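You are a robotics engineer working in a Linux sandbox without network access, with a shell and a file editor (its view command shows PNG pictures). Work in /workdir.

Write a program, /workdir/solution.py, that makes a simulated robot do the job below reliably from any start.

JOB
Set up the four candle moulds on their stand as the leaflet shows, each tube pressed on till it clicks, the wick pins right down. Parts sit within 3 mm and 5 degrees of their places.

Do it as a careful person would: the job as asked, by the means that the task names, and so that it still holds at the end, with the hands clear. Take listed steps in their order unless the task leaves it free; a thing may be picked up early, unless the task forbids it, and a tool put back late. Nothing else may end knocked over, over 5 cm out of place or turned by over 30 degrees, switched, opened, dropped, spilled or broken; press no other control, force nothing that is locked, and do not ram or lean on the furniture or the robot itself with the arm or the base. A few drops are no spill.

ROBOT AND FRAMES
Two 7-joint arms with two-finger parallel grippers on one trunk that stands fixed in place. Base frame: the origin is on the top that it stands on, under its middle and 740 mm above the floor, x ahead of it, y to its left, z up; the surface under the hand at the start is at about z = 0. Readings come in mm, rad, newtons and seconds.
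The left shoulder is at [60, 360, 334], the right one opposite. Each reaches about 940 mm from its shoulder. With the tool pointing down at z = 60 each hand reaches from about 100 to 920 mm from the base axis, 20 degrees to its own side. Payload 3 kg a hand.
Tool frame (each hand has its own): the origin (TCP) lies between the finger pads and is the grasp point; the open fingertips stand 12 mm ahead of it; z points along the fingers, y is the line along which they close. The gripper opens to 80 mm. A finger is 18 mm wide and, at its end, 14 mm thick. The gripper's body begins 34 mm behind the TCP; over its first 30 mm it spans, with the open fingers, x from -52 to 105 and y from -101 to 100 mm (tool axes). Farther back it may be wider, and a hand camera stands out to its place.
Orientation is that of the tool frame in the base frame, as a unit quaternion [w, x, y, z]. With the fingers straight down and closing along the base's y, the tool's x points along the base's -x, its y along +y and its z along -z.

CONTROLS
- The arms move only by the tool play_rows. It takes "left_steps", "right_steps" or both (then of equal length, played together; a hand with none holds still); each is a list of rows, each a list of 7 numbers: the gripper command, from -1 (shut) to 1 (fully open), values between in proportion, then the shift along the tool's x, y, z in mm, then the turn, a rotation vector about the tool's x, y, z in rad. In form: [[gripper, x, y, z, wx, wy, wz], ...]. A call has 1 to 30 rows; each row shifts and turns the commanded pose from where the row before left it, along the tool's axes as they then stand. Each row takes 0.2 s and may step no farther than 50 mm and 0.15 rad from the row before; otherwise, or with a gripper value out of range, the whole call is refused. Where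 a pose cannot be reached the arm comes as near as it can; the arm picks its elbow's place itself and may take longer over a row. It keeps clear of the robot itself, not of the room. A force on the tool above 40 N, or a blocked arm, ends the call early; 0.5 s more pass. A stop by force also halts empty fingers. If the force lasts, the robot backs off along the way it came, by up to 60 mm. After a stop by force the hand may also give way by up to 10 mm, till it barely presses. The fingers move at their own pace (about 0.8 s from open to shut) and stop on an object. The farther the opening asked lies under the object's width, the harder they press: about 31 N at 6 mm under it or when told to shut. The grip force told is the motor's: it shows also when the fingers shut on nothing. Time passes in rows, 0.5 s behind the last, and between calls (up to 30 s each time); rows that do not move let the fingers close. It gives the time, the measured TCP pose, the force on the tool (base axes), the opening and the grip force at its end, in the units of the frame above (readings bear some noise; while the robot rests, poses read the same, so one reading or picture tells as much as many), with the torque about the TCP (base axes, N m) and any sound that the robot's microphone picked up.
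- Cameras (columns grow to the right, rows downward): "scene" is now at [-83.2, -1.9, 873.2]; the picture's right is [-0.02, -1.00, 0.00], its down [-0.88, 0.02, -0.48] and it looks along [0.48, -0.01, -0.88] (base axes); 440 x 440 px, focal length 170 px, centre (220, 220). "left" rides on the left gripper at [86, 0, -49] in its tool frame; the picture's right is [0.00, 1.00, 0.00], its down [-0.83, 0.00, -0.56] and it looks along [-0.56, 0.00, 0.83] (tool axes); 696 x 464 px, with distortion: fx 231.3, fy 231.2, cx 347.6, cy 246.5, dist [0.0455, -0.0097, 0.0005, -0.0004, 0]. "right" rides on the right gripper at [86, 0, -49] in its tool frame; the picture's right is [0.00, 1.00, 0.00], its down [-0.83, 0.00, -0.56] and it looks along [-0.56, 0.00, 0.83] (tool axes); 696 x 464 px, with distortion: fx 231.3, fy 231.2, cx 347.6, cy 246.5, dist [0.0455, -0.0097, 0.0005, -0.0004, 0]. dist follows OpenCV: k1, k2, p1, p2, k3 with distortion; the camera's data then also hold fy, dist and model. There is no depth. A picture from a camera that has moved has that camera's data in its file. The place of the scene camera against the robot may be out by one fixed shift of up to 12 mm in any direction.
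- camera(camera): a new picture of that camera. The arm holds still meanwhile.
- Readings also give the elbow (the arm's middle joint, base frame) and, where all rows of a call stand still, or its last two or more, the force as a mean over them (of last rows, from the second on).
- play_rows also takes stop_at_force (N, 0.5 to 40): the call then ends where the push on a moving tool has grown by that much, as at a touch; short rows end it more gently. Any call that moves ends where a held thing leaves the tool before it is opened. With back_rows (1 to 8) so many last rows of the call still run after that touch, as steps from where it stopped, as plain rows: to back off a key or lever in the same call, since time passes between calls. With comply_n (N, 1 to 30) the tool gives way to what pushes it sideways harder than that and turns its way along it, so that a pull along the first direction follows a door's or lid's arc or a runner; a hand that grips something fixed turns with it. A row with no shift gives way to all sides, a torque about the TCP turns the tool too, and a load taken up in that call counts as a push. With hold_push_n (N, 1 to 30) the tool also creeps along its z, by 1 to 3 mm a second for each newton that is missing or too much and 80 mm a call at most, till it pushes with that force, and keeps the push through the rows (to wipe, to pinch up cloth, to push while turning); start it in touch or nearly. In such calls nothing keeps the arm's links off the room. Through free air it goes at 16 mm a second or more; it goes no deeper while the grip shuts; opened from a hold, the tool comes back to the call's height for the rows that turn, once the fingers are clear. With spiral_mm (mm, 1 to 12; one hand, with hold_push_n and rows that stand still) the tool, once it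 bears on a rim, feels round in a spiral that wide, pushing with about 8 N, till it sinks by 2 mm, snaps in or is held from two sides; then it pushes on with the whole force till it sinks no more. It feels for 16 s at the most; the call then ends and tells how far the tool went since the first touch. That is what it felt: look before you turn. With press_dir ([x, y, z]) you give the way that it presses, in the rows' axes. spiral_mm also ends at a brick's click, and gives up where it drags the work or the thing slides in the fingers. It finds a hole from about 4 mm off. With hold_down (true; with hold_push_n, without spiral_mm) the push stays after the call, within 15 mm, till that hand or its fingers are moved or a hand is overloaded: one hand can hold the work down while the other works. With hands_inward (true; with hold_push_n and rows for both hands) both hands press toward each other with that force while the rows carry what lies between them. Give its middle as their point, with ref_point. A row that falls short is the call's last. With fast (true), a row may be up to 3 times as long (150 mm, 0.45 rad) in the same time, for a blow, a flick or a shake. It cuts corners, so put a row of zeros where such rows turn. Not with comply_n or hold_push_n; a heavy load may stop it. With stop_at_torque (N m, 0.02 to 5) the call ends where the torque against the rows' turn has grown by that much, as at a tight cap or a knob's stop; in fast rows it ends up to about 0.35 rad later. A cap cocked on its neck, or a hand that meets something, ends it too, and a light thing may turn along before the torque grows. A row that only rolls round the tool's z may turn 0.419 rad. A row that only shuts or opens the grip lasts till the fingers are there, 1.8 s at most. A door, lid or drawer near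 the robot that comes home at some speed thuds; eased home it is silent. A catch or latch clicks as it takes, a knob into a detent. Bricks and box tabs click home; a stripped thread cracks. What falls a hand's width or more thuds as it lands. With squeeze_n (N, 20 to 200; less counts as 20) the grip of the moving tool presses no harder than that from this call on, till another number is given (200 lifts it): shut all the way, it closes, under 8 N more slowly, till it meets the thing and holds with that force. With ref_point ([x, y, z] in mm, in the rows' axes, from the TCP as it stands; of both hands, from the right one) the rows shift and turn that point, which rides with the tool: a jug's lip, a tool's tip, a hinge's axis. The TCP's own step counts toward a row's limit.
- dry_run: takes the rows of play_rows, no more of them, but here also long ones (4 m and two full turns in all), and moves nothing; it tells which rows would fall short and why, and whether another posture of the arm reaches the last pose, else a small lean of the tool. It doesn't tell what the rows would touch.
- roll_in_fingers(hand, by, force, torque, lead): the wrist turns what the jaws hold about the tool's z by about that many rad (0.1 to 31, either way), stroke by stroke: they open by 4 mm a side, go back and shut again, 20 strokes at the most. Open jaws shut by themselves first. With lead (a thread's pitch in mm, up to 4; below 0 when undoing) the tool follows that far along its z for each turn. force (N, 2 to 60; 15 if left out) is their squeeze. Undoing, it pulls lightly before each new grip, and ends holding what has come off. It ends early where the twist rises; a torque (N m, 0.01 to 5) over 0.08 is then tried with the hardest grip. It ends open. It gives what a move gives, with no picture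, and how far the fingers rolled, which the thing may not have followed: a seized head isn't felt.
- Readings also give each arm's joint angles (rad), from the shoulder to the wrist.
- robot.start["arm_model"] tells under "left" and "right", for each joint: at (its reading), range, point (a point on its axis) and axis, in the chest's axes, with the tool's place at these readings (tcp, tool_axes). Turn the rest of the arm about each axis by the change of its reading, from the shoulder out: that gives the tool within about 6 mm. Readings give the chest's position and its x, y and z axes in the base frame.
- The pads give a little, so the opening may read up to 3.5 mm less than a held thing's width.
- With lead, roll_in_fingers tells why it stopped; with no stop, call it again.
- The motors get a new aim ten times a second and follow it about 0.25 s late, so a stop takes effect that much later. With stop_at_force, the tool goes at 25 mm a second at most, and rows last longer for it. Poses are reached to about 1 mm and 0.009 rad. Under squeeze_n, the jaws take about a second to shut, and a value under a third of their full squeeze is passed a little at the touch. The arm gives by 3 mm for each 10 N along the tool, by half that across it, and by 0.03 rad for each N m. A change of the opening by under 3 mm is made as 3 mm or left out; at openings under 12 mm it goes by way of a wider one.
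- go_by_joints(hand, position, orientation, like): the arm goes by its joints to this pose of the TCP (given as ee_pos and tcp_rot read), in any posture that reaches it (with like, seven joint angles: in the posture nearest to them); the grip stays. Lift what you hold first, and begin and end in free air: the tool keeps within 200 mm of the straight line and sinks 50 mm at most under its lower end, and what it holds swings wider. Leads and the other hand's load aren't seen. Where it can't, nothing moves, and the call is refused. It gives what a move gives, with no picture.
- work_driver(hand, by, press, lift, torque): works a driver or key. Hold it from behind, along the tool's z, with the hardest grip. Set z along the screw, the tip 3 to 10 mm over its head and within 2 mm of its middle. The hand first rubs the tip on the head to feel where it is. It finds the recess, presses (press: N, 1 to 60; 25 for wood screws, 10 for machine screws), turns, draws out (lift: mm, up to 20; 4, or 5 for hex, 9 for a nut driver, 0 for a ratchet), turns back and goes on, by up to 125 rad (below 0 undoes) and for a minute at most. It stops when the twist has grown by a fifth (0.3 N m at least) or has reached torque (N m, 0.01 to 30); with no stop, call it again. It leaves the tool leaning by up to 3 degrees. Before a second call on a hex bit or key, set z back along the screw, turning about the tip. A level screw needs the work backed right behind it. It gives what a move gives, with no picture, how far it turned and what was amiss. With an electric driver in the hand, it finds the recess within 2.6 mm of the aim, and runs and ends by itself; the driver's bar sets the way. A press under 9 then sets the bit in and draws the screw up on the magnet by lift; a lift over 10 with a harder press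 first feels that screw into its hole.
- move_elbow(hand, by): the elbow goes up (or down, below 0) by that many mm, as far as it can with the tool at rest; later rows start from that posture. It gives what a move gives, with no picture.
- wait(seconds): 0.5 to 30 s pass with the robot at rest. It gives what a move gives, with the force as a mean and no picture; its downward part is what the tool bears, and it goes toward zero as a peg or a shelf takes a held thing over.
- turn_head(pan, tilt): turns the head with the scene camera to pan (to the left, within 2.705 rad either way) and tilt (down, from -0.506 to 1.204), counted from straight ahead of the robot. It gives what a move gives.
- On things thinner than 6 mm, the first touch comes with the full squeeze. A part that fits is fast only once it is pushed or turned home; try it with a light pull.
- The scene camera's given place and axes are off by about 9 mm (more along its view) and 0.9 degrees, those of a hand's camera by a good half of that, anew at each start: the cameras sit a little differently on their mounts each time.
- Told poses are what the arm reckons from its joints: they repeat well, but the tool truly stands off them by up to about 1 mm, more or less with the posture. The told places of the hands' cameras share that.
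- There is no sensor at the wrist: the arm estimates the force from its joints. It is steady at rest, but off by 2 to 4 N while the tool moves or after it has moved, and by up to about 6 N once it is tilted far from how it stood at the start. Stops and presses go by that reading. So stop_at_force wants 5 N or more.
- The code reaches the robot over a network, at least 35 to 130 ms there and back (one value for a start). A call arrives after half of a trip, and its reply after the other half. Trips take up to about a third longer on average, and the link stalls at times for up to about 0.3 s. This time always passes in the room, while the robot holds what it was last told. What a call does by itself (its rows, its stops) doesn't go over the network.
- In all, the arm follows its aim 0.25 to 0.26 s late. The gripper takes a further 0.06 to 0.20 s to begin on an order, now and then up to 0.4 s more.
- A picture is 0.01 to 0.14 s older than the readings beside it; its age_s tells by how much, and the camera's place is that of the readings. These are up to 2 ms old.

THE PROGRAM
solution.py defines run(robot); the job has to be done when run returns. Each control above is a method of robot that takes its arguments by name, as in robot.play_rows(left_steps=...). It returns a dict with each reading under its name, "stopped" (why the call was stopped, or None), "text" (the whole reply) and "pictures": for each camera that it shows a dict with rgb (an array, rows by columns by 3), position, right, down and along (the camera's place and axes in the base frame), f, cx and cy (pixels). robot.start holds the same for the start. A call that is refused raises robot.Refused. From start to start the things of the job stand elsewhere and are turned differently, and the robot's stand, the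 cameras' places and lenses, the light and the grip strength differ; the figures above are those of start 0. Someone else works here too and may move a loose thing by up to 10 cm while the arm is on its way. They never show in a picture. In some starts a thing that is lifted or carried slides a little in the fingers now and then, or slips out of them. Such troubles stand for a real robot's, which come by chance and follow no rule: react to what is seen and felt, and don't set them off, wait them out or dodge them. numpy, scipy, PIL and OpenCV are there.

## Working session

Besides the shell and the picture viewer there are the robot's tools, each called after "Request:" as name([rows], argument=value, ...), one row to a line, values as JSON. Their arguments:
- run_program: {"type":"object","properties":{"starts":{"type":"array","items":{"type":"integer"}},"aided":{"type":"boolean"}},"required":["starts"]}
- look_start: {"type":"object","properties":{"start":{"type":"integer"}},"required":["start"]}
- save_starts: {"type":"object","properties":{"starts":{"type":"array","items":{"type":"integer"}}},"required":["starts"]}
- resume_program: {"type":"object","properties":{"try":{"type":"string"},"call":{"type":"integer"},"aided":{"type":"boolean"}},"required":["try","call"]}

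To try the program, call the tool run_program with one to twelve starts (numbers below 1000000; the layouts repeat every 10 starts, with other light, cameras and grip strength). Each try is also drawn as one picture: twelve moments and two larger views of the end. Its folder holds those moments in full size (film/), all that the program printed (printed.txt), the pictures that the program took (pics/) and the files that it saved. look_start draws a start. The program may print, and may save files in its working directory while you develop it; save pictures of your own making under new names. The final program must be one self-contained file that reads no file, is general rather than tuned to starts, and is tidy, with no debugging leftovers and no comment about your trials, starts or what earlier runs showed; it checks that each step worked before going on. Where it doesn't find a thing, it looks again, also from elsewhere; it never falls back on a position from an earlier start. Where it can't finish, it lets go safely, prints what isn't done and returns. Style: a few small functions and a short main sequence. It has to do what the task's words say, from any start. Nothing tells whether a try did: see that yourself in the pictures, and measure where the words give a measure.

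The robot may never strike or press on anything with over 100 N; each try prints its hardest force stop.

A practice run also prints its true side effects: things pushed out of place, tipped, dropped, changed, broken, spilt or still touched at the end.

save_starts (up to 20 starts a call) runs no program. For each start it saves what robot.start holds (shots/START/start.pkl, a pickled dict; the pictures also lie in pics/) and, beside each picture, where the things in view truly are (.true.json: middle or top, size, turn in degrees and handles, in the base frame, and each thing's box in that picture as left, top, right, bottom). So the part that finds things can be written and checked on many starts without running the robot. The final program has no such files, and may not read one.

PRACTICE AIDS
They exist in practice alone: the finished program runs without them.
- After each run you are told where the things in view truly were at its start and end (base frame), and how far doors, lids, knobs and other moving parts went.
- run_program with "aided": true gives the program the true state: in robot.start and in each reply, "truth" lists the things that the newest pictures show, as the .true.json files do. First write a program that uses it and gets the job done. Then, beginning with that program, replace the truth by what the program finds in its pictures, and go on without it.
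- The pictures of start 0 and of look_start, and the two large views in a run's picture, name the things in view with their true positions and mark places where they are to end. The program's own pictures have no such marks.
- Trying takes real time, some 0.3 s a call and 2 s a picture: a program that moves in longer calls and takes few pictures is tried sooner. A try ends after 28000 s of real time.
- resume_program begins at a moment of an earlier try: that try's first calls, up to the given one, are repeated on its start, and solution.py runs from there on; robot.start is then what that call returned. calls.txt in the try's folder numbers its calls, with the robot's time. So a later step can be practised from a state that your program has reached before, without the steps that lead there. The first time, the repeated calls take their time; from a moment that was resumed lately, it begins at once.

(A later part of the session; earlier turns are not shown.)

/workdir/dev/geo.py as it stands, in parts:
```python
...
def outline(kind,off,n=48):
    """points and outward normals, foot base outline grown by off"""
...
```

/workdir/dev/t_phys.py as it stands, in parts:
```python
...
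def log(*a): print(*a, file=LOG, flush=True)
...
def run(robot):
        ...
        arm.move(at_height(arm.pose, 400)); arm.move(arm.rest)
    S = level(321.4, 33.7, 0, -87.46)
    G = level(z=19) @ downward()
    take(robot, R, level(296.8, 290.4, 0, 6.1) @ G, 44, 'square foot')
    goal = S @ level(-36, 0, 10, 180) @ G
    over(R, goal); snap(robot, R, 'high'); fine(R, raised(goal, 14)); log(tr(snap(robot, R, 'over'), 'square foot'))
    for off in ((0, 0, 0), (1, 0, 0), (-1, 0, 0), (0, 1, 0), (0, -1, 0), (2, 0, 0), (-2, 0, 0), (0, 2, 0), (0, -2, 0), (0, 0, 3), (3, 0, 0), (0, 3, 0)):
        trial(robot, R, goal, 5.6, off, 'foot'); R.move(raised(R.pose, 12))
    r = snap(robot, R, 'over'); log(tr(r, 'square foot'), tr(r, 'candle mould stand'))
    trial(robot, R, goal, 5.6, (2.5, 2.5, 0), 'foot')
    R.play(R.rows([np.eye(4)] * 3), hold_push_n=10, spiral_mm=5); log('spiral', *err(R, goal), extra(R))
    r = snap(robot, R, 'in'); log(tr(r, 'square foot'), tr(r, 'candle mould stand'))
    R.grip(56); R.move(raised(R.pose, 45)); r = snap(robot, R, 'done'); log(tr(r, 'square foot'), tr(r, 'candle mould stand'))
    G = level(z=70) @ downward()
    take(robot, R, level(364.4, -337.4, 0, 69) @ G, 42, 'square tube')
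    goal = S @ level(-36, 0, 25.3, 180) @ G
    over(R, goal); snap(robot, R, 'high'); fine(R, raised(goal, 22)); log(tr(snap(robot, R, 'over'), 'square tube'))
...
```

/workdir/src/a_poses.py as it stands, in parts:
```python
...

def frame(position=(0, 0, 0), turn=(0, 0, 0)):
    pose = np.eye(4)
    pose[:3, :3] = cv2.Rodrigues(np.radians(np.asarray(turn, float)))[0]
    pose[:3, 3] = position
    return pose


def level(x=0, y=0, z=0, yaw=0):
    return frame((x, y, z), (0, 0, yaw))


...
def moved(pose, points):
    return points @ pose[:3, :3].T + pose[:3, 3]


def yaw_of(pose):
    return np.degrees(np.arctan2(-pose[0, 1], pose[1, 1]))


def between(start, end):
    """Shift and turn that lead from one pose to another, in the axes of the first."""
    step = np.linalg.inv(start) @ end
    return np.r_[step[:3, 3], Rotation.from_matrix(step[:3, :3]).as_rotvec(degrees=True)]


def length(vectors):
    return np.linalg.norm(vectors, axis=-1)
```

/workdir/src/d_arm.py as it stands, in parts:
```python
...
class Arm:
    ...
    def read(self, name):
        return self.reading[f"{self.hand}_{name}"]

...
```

View /workdir/v/c.png

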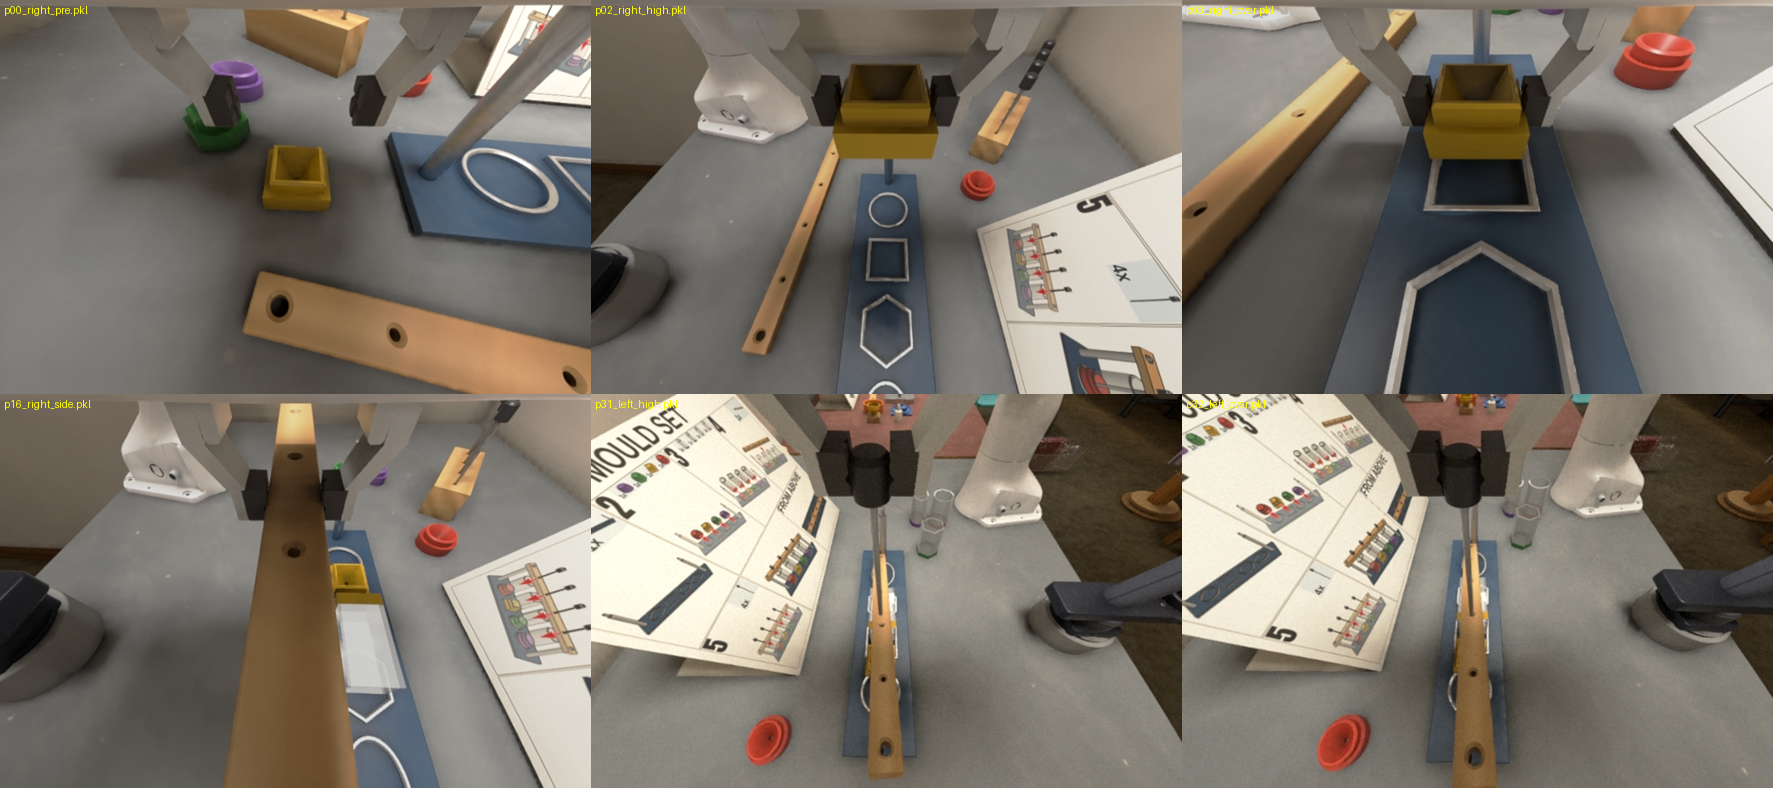

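```bash
cd /workdir; cat > src/b_things.py <<'E'
# ---------------------------------------------------------------- the parts of the set

# Per mould: colour, place along the stand, and the turn after which it looks the same.
MOULDS = {"round": ("red", -108, 15), "square": ("yellow", -36, 90),
          "hexagonal": ("green", 36, 60), "oval": ("purple", 108, 180)}
FOOTPRINTS = {"round": (0, 0, 25), "square": (22, 22, 0), "hexagonal": (3.5, 0, 23), "oval": (8, 0, 20)}
POSTS, BLOCK_HOLES = (-162, 162), (-60, -20, 20, 60)
NEAR, FAR, ALL = 1, -1, 0       # which side of an outline a camera sees


def ellipse(a, b, count=36):
    """An outline: rows of a point and its outward normal."""
    t = (np.arange(count) + 0.5) * 2 * np.pi / count
    normals = np.c_[b * np.cos(t), a * np.sin(t)]
    return np.c_[a * np.cos(t), b * np.sin(t), normals / length(normals)[:, None]]


def polygon(corners, spacing):
    rows = []
    for a, b in zip(corners, np.roll(corners, -1, axis=0)):
        count = max(5, int(length(b - a) / spacing))
        normal = np.array([b[1] - a[1], a[0] - b[0]]) / length(b - a)
        rows += [[*(a + (b - a) * (k + 1) / (count + 1)), *normal] for k in range(count)]
    return np.array(rows)


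def rectangle(a, b, spacing=8):
    return polygon(np.array([[a, -b], [a, b], [-a, b], [-a, -b]], float), spacing)


def contour(shape, grow=0):
    """The outline of a mould's foot, grown all round."""
    if shape == "square":
        return rectangle(22 + grow, 22 + grow, 4)
    if shape == "hexagonal":
        t = np.radians(np.arange(0, 360, 60))
        return polygon((23 + grow) / np.cos(np.pi / 6) * np.c_[np.cos(t), np.sin(t)], 4)
    a, b = (25, 25) if shape == "round" else (28, 20)
    return ellipse(a + grow, b + grow)


def edge(outline, z, side=ALL, bright=0, x=0):
    """Rows of point, normal, visible side, and whether the inside (1) or outside (-1) is brighter."""
    points = np.insert(outline[:, :2] + (x, 0), 2, z, axis=1)
    return np.c_[points, np.insert(outline[:, 2:], 2, 0, axis=1), np.tile((side, bright), (len(outline), 1))]


def probes(rim, inside, outside):
    """Pairs of points on and just off a thing's colour, each set (outward, upward) from an edge."""
    pair = [rim[:, :3] + out * rim[:, 3:6] + (0, 0, up) for out, up in (inside, outside)]
    return np.c_[pair[0], rim[:, 3:7], pair[1]]


def silhouette(bottom, top):
    return [probes(bottom, (-2, 4), (4, 0)), probes(top, (-4, 0), (4, 0))]


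class Thing:
    """What a thing looks like and the room it takes, with its origin in the middle of its underside.

    Its solids are upright prisms with rounded corners: x, y, half length, half width, radius, top.
    """

    def __init__(self, name, colour, turn, edges, pairs, solids):
        self.name, self.kind, self.colour, self.turn = name, name.split()[-1], colour, turn
        self.edges, self.pairs, self.solids = np.vstack(edges), np.vstack(pairs), np.array(solids, float)
        self.pose = None


def make_stand():
    bottom, top = edge(rectangle(180, 48), 0, NEAR), edge(rectangle(180, 48), 10, FAR)
    rims = [edge(contour(shape, grow), z, ALL, bright, x) for shape, (_, x, _) in MOULDS.items()
            for grow, z, bright in ((4.6, 15.6, 1), (0.65, 14.5, -1))]
    posts = [(x, 0, 0, 0, radius, z) for x in POSTS for radius, z in ((7, 122), (4, 140))]
    return Thing("stand", "blue", 360, [top] + rims, silhouette(bottom, top), [(0, 0, 180, 48, 0, 10)] + posts)


def make_foot(shape):
    colour, _, turn = MOULDS[shape]
    bottom, top = edge(contour(shape), 0, NEAR), edge(contour(shape, -5.8), 26, FAR)
    edges = [bottom, top, edge(contour(shape), 15.3, NEAR), edge(contour(shape, -7.5), 26, NEAR)]
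    return Thing(f"{shape} foot", colour, turn, edges, silhouette(bottom, top), [(0, 0, *FOOTPRINTS[shape], 26)])


def make_tube(shape):
    colour, _, turn = MOULDS[shape]
    bottom = edge(contour(shape, -0.8), 0, NEAR)
    edges = [bottom, edge(contour(shape, -0.8), 12, NEAR),
             edge(contour(shape, -1.1), 80, ALL, 1), edge(contour(shape, -4.1), 80, ALL, -1)]
    pairs = [probes(bottom, (0, 6), (5, 0)), probes(bottom, (0, 6), (-2, 20))]
    return Thing(f"{shape} tube", colour, turn, edges, pairs, [(0, 0, *FOOTPRINTS[shape], 80)])


def make_bar():
    bottom, top = edge(rectangle(176, 13), 0, NEAR), edge(rectangle(176, 13), 14, FAR)
    holes = [edge(ellipse(4.5, 4.5, 12), 14, x=x) for _, x, _ in MOULDS.values()]
    holes += [edge(ellipse(6.7, 6.7, 12), 14, x=x) for x in POSTS]
    return Thing("wick bar", "wood", 180, [bottom, top] + holes, silhouette(bottom, top), [(0, 0, 176, 13, 0, 14)])


def make_block():
    bottom, top = edge(rectangle(80, 25), 0, NEAR), edge(rectangle(80, 25), 50, FAR)
    edges = [bottom, top, edge(rectangle(80, 25), 50, NEAR)]
    return Thing("pin block", "wood", 180, edges, silhouette(bottom, top), [(0, 0, 80, 25, 0, 50)])


def make_leaflet():
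    board = edge(rectangle(210, 149, 20), 0)
    slope = frame((0, -22.5, 135.5), (60, 0, 0))
    pairs = probes(board, (-6, 0), (10, 0))
    pairs[:, :3], pairs[:, 7:] = moved(slope, pairs[:, :3]), moved(slope, pairs[:, 7:])
    steps = [(0, (y + 100) / 2, 212, (100 - y) / 2, 0, 200 + 1.74 * y) for y in range(-100, 50, 15)]
    return Thing("leaflet", "white", 360, [board], [pairs], steps)


E
cat > src/c_sight.py <<'E'
# ---------------------------------------------------------------- seeing

# Hue, its tolerance, and the saturations at which a colour begins to count and counts in full.
COLOURS = {"red": (37, 13, 0.10, 0.25), "yellow": (79, 9, 0.10, 0.28), "green": (148, 25, 0.06, 0.16),
           "blue": (242, 20, 0.05, 0.13), "purple": (312, 25, 0.05, 0.14), "wood": (72, 20, 0.18, 0.28)}
TABLE = np.mgrid[60:640:4, -520:560:4].transpose(1, 2, 0).astype(float)


class Picture:
    """A hand camera's picture, rid of distortion, with what the hand hides masked out."""

    def __init__(self, shot, mount, hiding):
        axes = np.array([shot["right"], shot["down"], shot["along"]]).T
        self.told = frame(shot["position"], Rotation.from_matrix(axes).as_rotvec(degrees=True))
        self.pose = self.told @ mount
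        self.lens = np.array([[shot["f"], 0, shot["cx"]], [0, shot.get("fy", shot["f"]), shot["cy"]], [0, 0, 1]])
        dist = np.array(shot.get("dist", [0] * 5), float)
        rgb = cv2.GaussianBlur(cv2.undistort(np.float32(shot["rgb"]), self.lens, dist), (0, 0), 0.55)
        self.lab = cv2.cvtColor(rgb / 255, cv2.COLOR_RGB2Lab)

        blind = np.uint8(cv2.undistort(np.ones(rgb.shape[:2]), self.lens, dist) < 0.99)
        blind[:2] = blind[-22:] = blind[:, :2] = blind[:, -2:] = 1
        for cloud in hiding:
            ahead = cloud[(cloud - self.pose[:3, 3]) @ self.pose[:3, 2] > 15]
            cv2.fillConvexPoly(blind, cv2.convexHull(np.int32(self.project(ahead))), 1)
        self.clear = 1 - cv2.dilate(blind, np.ones((7, 7), np.uint8))

        red, green, blue = np.log(rgb + 10).transpose(2, 0, 1)
        chroma = (red - green) / np.sqrt(2) + 1j * (red + green - 2 * blue) / np.sqrt(6)
        grey = chroma[(abs(chroma) < 0.13) & (self.clear > 0)]
        chroma -= np.percentile(grey.real, 35) + 1j * np.percentile(grey.imag, 35)
        self.colours = {"white": 2.5 * green}
        for name, (hue, tolerance, faint, full) in COLOURS.items():
            off = abs(np.angle(chroma * np.exp(-1j * np.radians(hue)), deg=True))
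            share = np.clip(3 - 2.5 * off / tolerance, 0, 1) * np.clip((abs(chroma) - faint) / (full - faint), 0, 1)
            self.colours[name] = np.float32(share)

    def project(self, points, camera=None):
        camera = self.pose if camera is None else camera
        rays = (points - camera[:3, 3]) @ (camera[:3, :3] @ self.lens.T)
        return rays[..., :2] / np.maximum(rays[..., 2:], 1e-3)

    def sample(self, image, points):
        """The image's values at these points, and whether the points are in view."""
        u, v = np.moveaxis(np.clip(self.project(points) + 0.5, 0, np.array(image.shape[::-1]) - 1).astype(int), -1, 0)
        return image[v, u], self.clear[v, u] > 0

    def facing(self, rows, pose):
        """Which rows of an outline lie on the side that shows."""
        sight = moved(np.linalg.inv(pose), self.pose[:3, 3]) - rows[:, :3]
        slant = np.sum(sight * rows[:, 3:6], axis=1) / length(sight)
        return (rows[:, 6] == ALL) | (rows[:, 6] * slant > np.where(rows[:, 6] == NEAR, 0.12, 0.0))

    def edges_near(self, edges, pose, reach):
        """Model points, the edge found within reach (pixels) across each, and that direction."""
        edges = edges[self.facing(edges, pose) & self.sample(self.clear, moved(pose, edges[:, :3]))[1]]
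        if not len(edges):
            return np.zeros((0, 3)), np.zeros((0, 2)), np.zeros((0, 2))
        at = self.project(moved(pose, edges[:, :3]))
        along = self.project(moved(pose, edges[:, :3] + 0.1 * np.cross((0, 0, 1), edges[:, 3:6]))) - at
        along /= length(along)[:, None] + 1e-12
        across = along[:, ::-1] * (-1, 1)
        offsets = np.arange(-reach - 1, reach + 1.1, 0.5)
        lines = at[:, None] + offsets[:, None] * across[:, None]
        profile = sum(cv2.remap(self.lab, np.float32(lines + k * along[:, None]), None, cv2.INTER_CUBIC)
                      for k in (-1, 0, 1)) / 3
        slope = profile[:, 2:] - profile[:, :-2]
        strength = np.where(edges[:, 7:] != 0, -edges[:, 7:] * slope[..., 0], length(slope * (1, 1.5, 1.5)))
        before, middle, after = strength[:, :-2], strength[:, 1:-1], strength[:, 2:]
        peaks = (middle >= before) & (middle > after) & (middle > 1.2)
        best = np.argmax(peaks * middle * np.exp(-(offsets[2:-2] / reach) ** 2), axis=1)
        exact = offsets[2:-2] + 0.25 * (before - after) / np.minimum(before - 2 * middle + after, -1e-6)
        found = peaks.any(axis=1)
        offset = exact[np.arange(len(best)), best]
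        return edges[found, :3], (at + offset[:, None] * across)[found], across[found]


def likeness(thing, pose, pictures, shifts=np.zeros((1, 3))):
    """From 0 to 1: how well the thing's colour ends where it would, at the pose plus each shift."""
    total, count = np.zeros((2, len(shifts)))
    for picture in pictures:
        pairs = thing.pairs[picture.facing(thing.pairs, pose)]
        image = picture.colours[thing.colour]
        inside, seen = picture.sample(image, moved(pose, pairs[:, :3]) + shifts[:, None])
        outside, seen_too = picture.sample(image, moved(pose, pairs[:, 7:]) + shifts[:, None])
        total += np.sum(np.clip(inside - outside, 0, 1) * (seen & seen_too), axis=1)
        count += np.sum(seen & seen_too, axis=1)
    return total / np.maximum(count, 0.2 * len(thing.pairs))


def best_near(thing, pose, pictures, span, turns):
    """The likeliest pose on a grid of shifts (up to span) and turns about this one."""
    shifts = np.mgrid[-span:span:11j, -span:span:11j, 0:1].reshape(3, -1).T
    best = -1, pose
    for turn in turns:
        turned = pose @ level(yaw=turn)
        scores = likeness(thing, turned, pictures, shifts) - 1e-4 * length(shifts) - 1e-4 * abs(turn)
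        if scores.max() > best[0]:
            best = scores.max(), level(*shifts[scores.argmax()]) @ turned
    return best


def patches(colour, pictures, z, least):
    """Level poses of the patches of a colour on the table, along their length, with their sizes."""
    points = np.insert(TABLE, 2, z, axis=2)
    values, seen = np.array([picture.sample(picture.colours[colour], points) for picture in pictures]).swapaxes(0, 1)
    share = cv2.GaussianBlur(np.sum(values * seen, axis=0) / np.maximum(seen.sum(axis=0), 1), (0, 0), 1.5)
    count, labels = cv2.connectedComponents(np.uint8(share > least))
    found = []
    for label in sorted(range(1, count), key=lambda k: -share[labels == k].sum()):
        (x, y), (a, b), yaw = cv2.minAreaRect(np.float32(TABLE[labels == label]))
        found.append((level(x, y, 0, yaw + 90 * (b > a)), max(a, b), min(a, b)))
    return found


def fit(edges, pose, pictures, slack, reaches, mount_slack=(0,) * 6):
    """Lays the edges on those of the pictures. The slack tells how far each coordinate may be off.

    Gives the pose, the change to the cameras' mount, and how many edge points agree.
    """
    slack = np.r_[slack, mount_slack]
    free = np.flatnonzero(slack)

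    def unpack(values):
        change = np.zeros(12)
        change[free] = values * slack[free]
        return pose @ frame(change[:3], change[3:6]), frame(change[6:9], change[9:])

    def misses(values):
        place, mount = unpack(values)
        gaps = [np.sum((picture.project(moved(place, points), camera @ mount) - at) * across, axis=1)
                for picture, camera, (points, at, across) in zip(pictures, cameras, found)]
        return np.concatenate(gaps + [values])

    cameras, values = [picture.pose for picture in pictures], np.zeros(len(free))
    for reach in reaches:
        found = [picture.edges_near(edges, unpack(values)[0], reach) for picture in pictures]
        values = least_squares(misses, values, loss="cauchy", f_scale=max(0.4, reach / 5), max_nfev=15).x
        for picture, camera in zip(pictures, cameras):
            picture.pose = camera @ unpack(values)[1]
    return *unpack(values), int(np.sum(abs(misses(values)[:-len(free)]) < 0.6))


E
cat > dev/off.py <<'E'
import glob, pickle, time, sys
from PIL import Image
import os
exec(''.join(open(f).read() for f in sorted(glob.glob('/workdir/src/[a-e]_*.py'))))
np.set_printoptions(precision=2, suppress=True, linewidth=170)
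def box(x, y, z, step=7):
    axes = [np.linspace(a, b, int((b - a) / s) + 2) for (a, b), s in ((x, step), (y, step), (z, 40))]
    return np.stack(np.meshgrid(*axes), -1).reshape(-1, 3)
def fingers_(w):
    return [np.vstack([box((-9, 9), (w / 2, w / 2 + 14), (-8, 12)), box((-10, 10), (w / 2, w / 2 + 27), (-34, -20))]) * (1, s, 1) for s in (1, -1)]
def load(f, mount=np.eye(4), extra=()):
    d = pickle.load(open(f, 'rb'))
    p = Picture(d, mount, [moved(d['tool'], c) for c in fingers_(d['width'])] + list(extra)); p.d = d; p.name = f.split('/')[-1]
    return p
def truth_of(pics):
    out = {}
    for p in pics:
        for t in p.d['truth'] or []: out[t['name'].replace('candle mould ', '')] = t
    return out
def terr(pose, t, sym=180):
    return np.r_[pose[:2, 3] - t['centre'][:2], (yaw_of(pose) - t['yaw'] + sym / 2) % sym - sym / 2]
def show(p, L, box=None, sc=3, mask=True):
    im = (cv2.cvtColor(p.lab, cv2.COLOR_Lab2RGB) * 255).clip(0, 255).astype(np.uint8)
    if mask: im[p.clear == 0] //= 2
    uv = np.concatenate([p.project(moved(M, E[p.facing(E, M), :3])) for E, M in L])
    if box is None:
        ok = uv[(uv > 0).all(1) & (uv < (696, 464)).all(1)]
        if not len(ok): ok = np.array([[340, 230.]])
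        lo = np.clip(ok.min(0) - 14, 0, [680, 450]).astype(int); hi = np.clip(ok.max(0) + 14, lo + 10, [696, 464]).astype(int); box = (*lo, *hi)
    im = cv2.resize(im[box[1]:box[3], box[0]:box[2]], None, fx=sc, fy=sc, interpolation=cv2.INTER_CUBIC)
    for u in uv:
        q = (u - box[:2] + .5) * sc - .5
        if abs(q).max() < 1e4: cv2.circle(im, (int(round(q[0])), int(round(q[1]))), 1 if sc > 1.5 else 0, (0, 255, 255), -1)
    return im[::-1, ::-1]
def sheet(ims, f, W=1800):
    x = y = h = 0; pos = []
    for i in ims:
        if x + i.shape[1] > W and x > 0: x = 0; y += h + 2; h = 0
        pos.append((x, y)); x += i.shape[1] + 2; h = max(h, i.shape[0])
    S = Image.new('RGB', (max(p[0] + i.shape[1] for p, i in zip(pos, ims)), y + h))
    for i, p in zip(ims, pos): S.paste(Image.fromarray(np.ascontiguousarray(i)), p)
    S.save(f)
STARTS = (0, 1, 2, 3, 4, 5, 6, 7, 8, 9, 11, 16)
E
cat > dev/t1.py <<'E'
exec(open('/workdir/dev/off.py').read())
stand = make_stand()
M = {}
def calibrate(pics):
    pose = min(patches('blue', pics, 8, 0.4)[:4], key=lambda q: abs(q[1] - 360) + abs(q[2] - 96))[0]
    plate = stand.edges[stand.edges[:, 6] == FAR]
    plate = np.vstack([plate, edge(rectangle(180, 48), 0, NEAR)])
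    labs = [p.lab for p in pics]
    for p in pics: p.lab = cv2.GaussianBlur(np.dstack([p.colours['blue'] * 40] * 3), (0, 0), 1.5)
    pose, m1, n = fit(plate, pose, pics, (20, 20, 0, 0, 0, 5), (24, 12, 6), (10, 10, 10, 1, 1, 1))
    for p, l in zip(pics, labs): p.lab = l
    pose, _, n = max((fit(stand.edges, pose @ level(yaw=t), pics, (3, 3, 0, 0, 0, 1), (3,)) for t in (0, 180)), key=lambda r: r[2])
    pose, m2, n = fit(stand.edges, pose, pics, (3, 3, 0, 0, 0, 1), (3, 2, 2), (5, 5, 5, .5, .5, .5))
    return pose, m1 @ m2, n, between(np.eye(4), m2)
for s in STARTS:
    for h in ('left', 'right'):
        t0 = time.time()
        pics = [load(f) for f in sorted(glob.glob(f'runs/007_start{s}/p*{h}*.pkl'))]; t1 = time.time()
        pose, m, n, d = calibrate(pics); M[s, h] = m, pose
        out = [s, h[0], terr(pose, truth_of(pics)['stand'], 360), between(np.eye(4), m), n]
        for idx in ([2, 3, 4, 6], [1, 2, 4, 5, 7]):
            sub = [pics[i] for i in idx]
            for p in sub: p.pose = p.told
            pose2, m2, n, d = calibrate(sub); out.append(between(m @ frame((0, 45, 100)), m2 @ frame((0, 45, 100)))[:3])
        print(*out, round(t1 - t0, 1), round(time.time() - t1, 1))
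pickle.dump(M, open('dev/mounts.pkl', 'wb'))
E
python dev/t1.py
```

```text
0 l [-0.42 -0.45  0.3 ] [-6.2  -1.63 14.23 -0.31  0.07  0.32] 2757 [ 0.47 -0.02  0.08] [-0.13  0.09  0.01] 0.5 0.5
0 r [-1.33 -0.51  0.37] [-0.5   1.51 -3.78 -0.91  0.13 -0.09] 2766 [ 0.   -0.07 -0.13] [-0.52  0.35  0.03] 0.4 0.5
1 l [-0.48  0.42  0.36] [ 0.23 -1.41  5.66 -0.06  0.59  0.82] 2582 [-0.2  -0.1   0.24] [-0.03 -0.12  0.1 ] 0.3 0.4
1 r [ 0.15 -0.23  0.44] [-1.3   3.42 -2.29 -0.4  -0.39  0.42] 2520 [ 0.33 -0.22 -0.02] [-0.02  0.33  0.22] 0.3 0.4
2 l [ 0.48 -0.11  0.33] [-2.54 -1.69  4.01  0.34  0.    0.25] 2828 [-0.15  0.28  0.14] [ 0.31 -0.15 -0.25] 0.2 0.4
2 r [0.03 0.36 0.36] [ 4.98 -4.02  1.34  0.24 -0.34 -0.06] 2721 [ 0.11  0.06 -0.15] [0.14 0.15 0.05] 0.4 0.5
3 l [-0.18 -0.31 -0.69] [-1.81 -2.9   1.73  0.18  0.28  0.35] 2455 [-0.36 -0.68 -0.24] [ 1.24  0.36 -0.12] 0.4 0.5
3 r [ 0.41  0.57 -0.22] [ 0.86  0.27 -2.58  0.03 -0.16 -0.7 ] 2633 [-0.75  0.88  0.16] [-0.68 -0.33 -0.71] 0.3 0.5
4 l [0.78 1.14 0.46] [ 3.16 -1.29  7.32 -0.56 -0.13 -0.03] 2360 [-0.14 -2.16  0.37] [0.81 0.73 1.19] 0.3 0.5
4 r [-1.14 -0.54  0.38] [-1.91 -2.06 -1.13 -0.55  0.25  0.04] 2566 [0.08 0.05 0.07] [-0.2   0.03 -0.09] 0.3 0.5
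5 l [ 1.36  0.28 -0.14] [-0.45 -3.11 -0.09 -0.94 -0.26  0.09] 2603 [ 0.28 -0.24  0.3 ] [-0.49 -0.2  -0.09] 0.3 0.5
5 r [ 0.92 -0.3   0.09] [ 0.06  0.75 -7.15  0.3   0.23 -0.15] 2411 [ 0.28 -0.   -0.05] [0.15 0.33 0.32] 0.3 0.5
6 l [-0.21  0.48  0.44] [-2.07 -2.15 -4.57  0.09  0.48  0.2 ] 2572 [-0.3   0.12  0.06] [ 0.19 -0.25 -0.05] 0.3 0.5
6 r [-1.05  0.37  0.51] [-1.03 -2.37 -7.03 -0.61 -0.07  0.32] 2348 [ 0.06  0.51 -0.  ] [-0.76 -0.11 -0.11] 0.3 0.5
7 l [ 0.91 -0.34  0.25] [-1.08 -0.48 -3.64  0.29  0.22  0.29] 2874 [ 0.14  0.37 -0.19] [ 0.13 -0.04 -0.35] 0.3 0.5
7 r [0.52 0.52 0.3 ] [  2.9   -6.8  -10.11  -0.41   0.22   0.09] 2546 [-0.08  0.52 -0.35] [-0.14  0.21 -0.25] 0.3 0.6
8 l [-0.63 -0.1  -0.08] [-3.78 -2.15  1.49 -0.72  0.05  0.36] 2621 [-0.4  0.2  0.5] [ 0.34 -0.07 -0.21] 0.4 0.4
8 r [-0.18 -0.69  0.02] [  1.56  -0.27 -16.03  -0.03  -0.55  -0.01] 2635 [ 0.37 -0.38 -0.06] [-0.41  0.38  0.03] 0.3 0.4
9 l [-0.64  0.21 -0.09] [  0.23  -6.68 -14.41  -0.07  -0.1   -0.07] 2825 [-0.66 -0.43  0.14] [0.18 0.15 0.1 ] 0.3 0.5
9 r [-1.13  0.21 -0.05] [ -1.55   2.52 -12.05   0.41   0.36  -0.16] 2707 [ 0.03  0.15 -0.1 ] [-0.21  0.17  0.02] 0.3 0.5
11 l [ 0.81 -0.2   0.36] [-1.22  1.01  3.75  0.28  0.33  0.02] 2620 [0.41 0.47 0.48] [ 0.04 -0.39 -0.46] 0.3 0.5
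11 r [-0.09  1.24  0.46] [-3.38  0.07  7.72  0.04  0.38 -0.06] 2378 [ 0.66 -1.21 -0.19] [0.3  0.89 0.69] 0.3 0.5
16 l [-0.05  0.23  0.39] [ 3.1  -1.14  5.93  0.35 -0.25 -0.18] 2477 [ 0.09 -0.13  0.12] [-0.08 -0.15  0.02] 0.3 0.5
16 r [-0.8   1.09  0.55] [ 3.62  2.85  5.9  -0.09 -0.24  0.18] 2416 [0.19 0.84 0.24] [-0.15  0.03  0.2 ] 0.3 0.5
```

```bash
cd /workdir; cat > dev/t2.py <<'E'
exec(open('/workdir/dev/off.py').read())
M = pickle.load(open('dev/mounts.pkl', 'rb'))
things = [make_foot(s) for s in MOULDS] + [make_tube(s) for s in MOULDS] + [make_bar(), make_block(), make_leaflet()]
def find(thing, pics):
    if thing.kind == 'leaflet':
        seeds = [(level(x, y, 0, -90), 50, np.arange(-40, 41, 5)) for x in (500, 600, 700) for y in range(-300, 301, 100)]
    else:
        z = {'foot': 13, 'tube': 6, 'bar': 7, 'block': 25}[thing.kind]
        turns = np.arange(-9, 10, 3) if thing.colour == 'wood' else np.arange(0, thing.turn, 15)
        seeds = [(pose, 25, turns) for pose, *_ in patches(thing.colour, pics, z, 0.08 if thing.kind == 'tube' else 0.4)[:6]]
    res = [best_near(thing, pose, pics, span, turns) for pose, span, turns in seeds]
    res = sorted((best_near(thing, pose, pics, 5, np.arange(-2, 2.1) * (1 if thing.colour in ('wood', 'white') else 4)) for _, pose in res), key=lambda r: -r[0])
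    if not res: return 0, 0, np.eye(4), 0
    pose = res[0][1]; second = max([s for s, q in res if length(q[:2, 3] - pose[:2, 3]) > 30] + [0]); n = 0
    if thing.kind != 'leaflet': pose, _, n = fit(thing.edges, pose, pics, (3, 3, 0, 0, 0, 5), (3, 2))
    return res[0][0], second, pose, n
IDX = [1, 2, 4, 5, 7]
for hands in (('left', 'right'), ('left',), ('right',)):
  R = {}; t0 = time.time()
  for s in STARTS:
    pics = [load(sorted(glob.glob(f'runs/007_start{s}/p*{h}*.pkl'))[i], M[s, h][0]) for h in hands for i in IDX]
    tr = truth_of(pics)
    for t in things:
        a, b, pose, n = find(t, pics); e = terr(pose, tr[t.name], t.turn)
        if t.turn == 15: e[2] = 0
        R.setdefault(t.name, []).append(np.r_[a, b, length(e[:2]), abs(e[2]), n, s])
  print(hands, (time.time() - t0) / 12)
  for k, v in R.items():
    v = np.array(v); print(f'{k:16s} score min {v[:,0].min():.2f} med {np.median(v[:,0]):.2f} second max {v[:,1].max():.2f} err {np.sort(v[:,2])[-3:]} yaw {np.sort(v[:,3])[-3:]} n {v[:,4].min()} worst {v[v[:,2].argmax(),5]}')
E
python dev/t2.py
```

```text
('left', 'right') 6.3425025542577105
round foot       score min 0.82 med 0.90 second max 0.47 err [1.23 1.24 1.8 ] yaw [0. 0. 0.] n 205.0 worst 4.0
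square foot      score min 0.83 med 0.89 second max 0.56 err [1.09 1.96 2.02] yaw [0.49 0.56 0.84] n 261.0 worst 0.0
hexagonal foot   score min 0.89 med 0.94 second max 0.49 err [1.38 1.38 1.85] yaw [0.99 1.19 1.39] n 205.0 worst 16.0
oval foot        score min 0.91 med 0.97 second max 0.42 err [1.03 1.1  1.4 ] yaw [1.88 2.37 2.39] n 191.0 worst 1.0
round tube       score min 0.47 med 0.86 second max 0.50 err [1.4  1.53 1.98] yaw [0. 0. 0.] n 340.0 worst 7.0
square tube      score min 0.47 med 0.79 second max 0.53 err [  1.49   1.55 591.65] yaw [ 0.57  0.67 32.67] n 161.0 worst 3.0
hexagonal tube   score min 0.74 med 0.86 second max 0.53 err [1.08 1.1  1.21] yaw [0.85 1.55 5.8 ] n 321.0 worst 7.0
oval tube        score min 0.61 med 0.76 second max 0.50 err [1.22 1.38 1.53] yaw [1.41 1.41 1.92] n 375.0 worst 7.0
wick bar         score min 0.96 med 0.99 second max 0.24 err [1.   1.35 1.43] yaw [0.31 0.36 0.49] n 447.0 worst 5.0
pin block        score min 0.92 med 0.96 second max 0.44 err [1.65 2.42 3.66] yaw [0.47 0.55 0.63] n 199.0 worst 4.0
leaflet          score min 0.95 med 0.98 second max 0.70 err [5.83 6.08 6.08] yaw [0. 1. 1.] n 0.0 worst 5.0
('left',) 2.983660956223806
round foot       score min 0.80 med 0.93 second max 0.49 err [1.61 2.15 3.46] yaw [0. 0. 0.] n 104.0 worst 4.0
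square foot      score min 0.84 med 0.89 second max 0.55 err [1.33 1.99 2.33] yaw [0.49 0.65 1.05] n 125.0 worst 4.0
hexagonal foot   score min 0.88 med 0.96 second max 0.53 err [1.91 2.23 4.48] yaw [ 1.42  1.91 25.46] n 83.0 worst 4.0
oval foot        score min 0.88 med 0.97 second max 0.45 err [1.73 2.05 2.41] yaw [1.68 2.42 3.26] n 106.0 worst 4.0
round tube       score min 0.53 med 0.83 second max 0.50 err [1.97 2.02 2.81] yaw [0. 0. 0.] n 165.0 worst 7.0
square tube      score min 0.46 med 0.75 second max 0.53 err [  2.8    2.92 591.92] yaw [ 0.35  0.5  31.85] n 88.0 worst 3.0
hexagonal tube   score min 0.80 med 0.91 second max 0.56 err [1.27 1.27 1.61] yaw [0.71 0.85 1.21] n 194.0 worst 7.0
oval tube        score min 0.64 med 0.86 second max 0.50 err [1.31 1.61 2.43] yaw [1.07 1.36 1.74] n 253.0 worst 4.0
wick bar         score min 0.97 med 1.00 second max 0.31 err [1.49 1.65 1.91] yaw [0.32 0.4  0.48] n 286.0 worst 5.0
pin block        score min 0.90 med 0.96 second max 0.59 err [1.48 2.19 3.97] yaw [0.4  0.52 0.61] n 168.0 worst 4.0
leaflet          score min 0.95 med 0.99 second max 0.71 err [5.1  6.08 6.08] yaw [1. 1. 1.] n 0.0 worst 4.0
('right',) 2.8871408899625144
round foot       score min 0.81 med 0.89 second max 0.50 err [1.39 1.48 1.97] yaw [0. 0. 0.] n 93.0 worst 16.0
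square foot      score min 0.84 med 0.91 second max 0.63 err [1.65 1.93 2.55] yaw [0.77 0.77 0.96] n 123.0 worst 16.0
hexagonal foot   score min 0.92 med 0.97 second max 0.46 err [1.72 1.76 2.77] yaw [1.22 2.01 2.21] n 124.0 worst 16.0
oval foot        score min 0.90 med 0.99 second max 0.40 err [1.87 2.02 3.23] yaw [2.42 2.66 2.86] n 98.0 worst 11.0
round tube       score min 0.44 med 0.88 second max 0.50 err [  1.71 562.66 564.14] yaw [0. 0. 0.] n 95.0 worst 16.0
square tube      score min 0.54 med 0.82 second max 0.72 err [1.52 1.53 1.7 ] yaw [0.45 0.47 0.71] n 232.0 worst 3.0
hexagonal tube   score min 0.67 med 0.83 second max 0.51 err [1.38 1.65 1.77] yaw [0.46 1.11 1.62] n 303.0 worst 3.0
oval tube        score min 0.50 med 0.70 second max 0.52 err [1.45 1.66 1.71] yaw [0.48 0.6  0.9 ] n 274.0 worst 3.0
wick bar         score min 0.96 med 1.00 second max 0.24 err [1.01 1.17 1.42] yaw [0.35 0.42 0.53] n 286.0 worst 5.0
pin block        score min 0.92 med 0.98 second max 0.44 err [2.16 2.39 2.76] yaw [0.5  0.58 0.64] n 86.0 worst 8.0
leaflet          score min 0.95 med 0.98 second max 0.72 err [5.39 6.08 6.71] yaw [0. 1. 1.] n 0.0 worst 1.0
```

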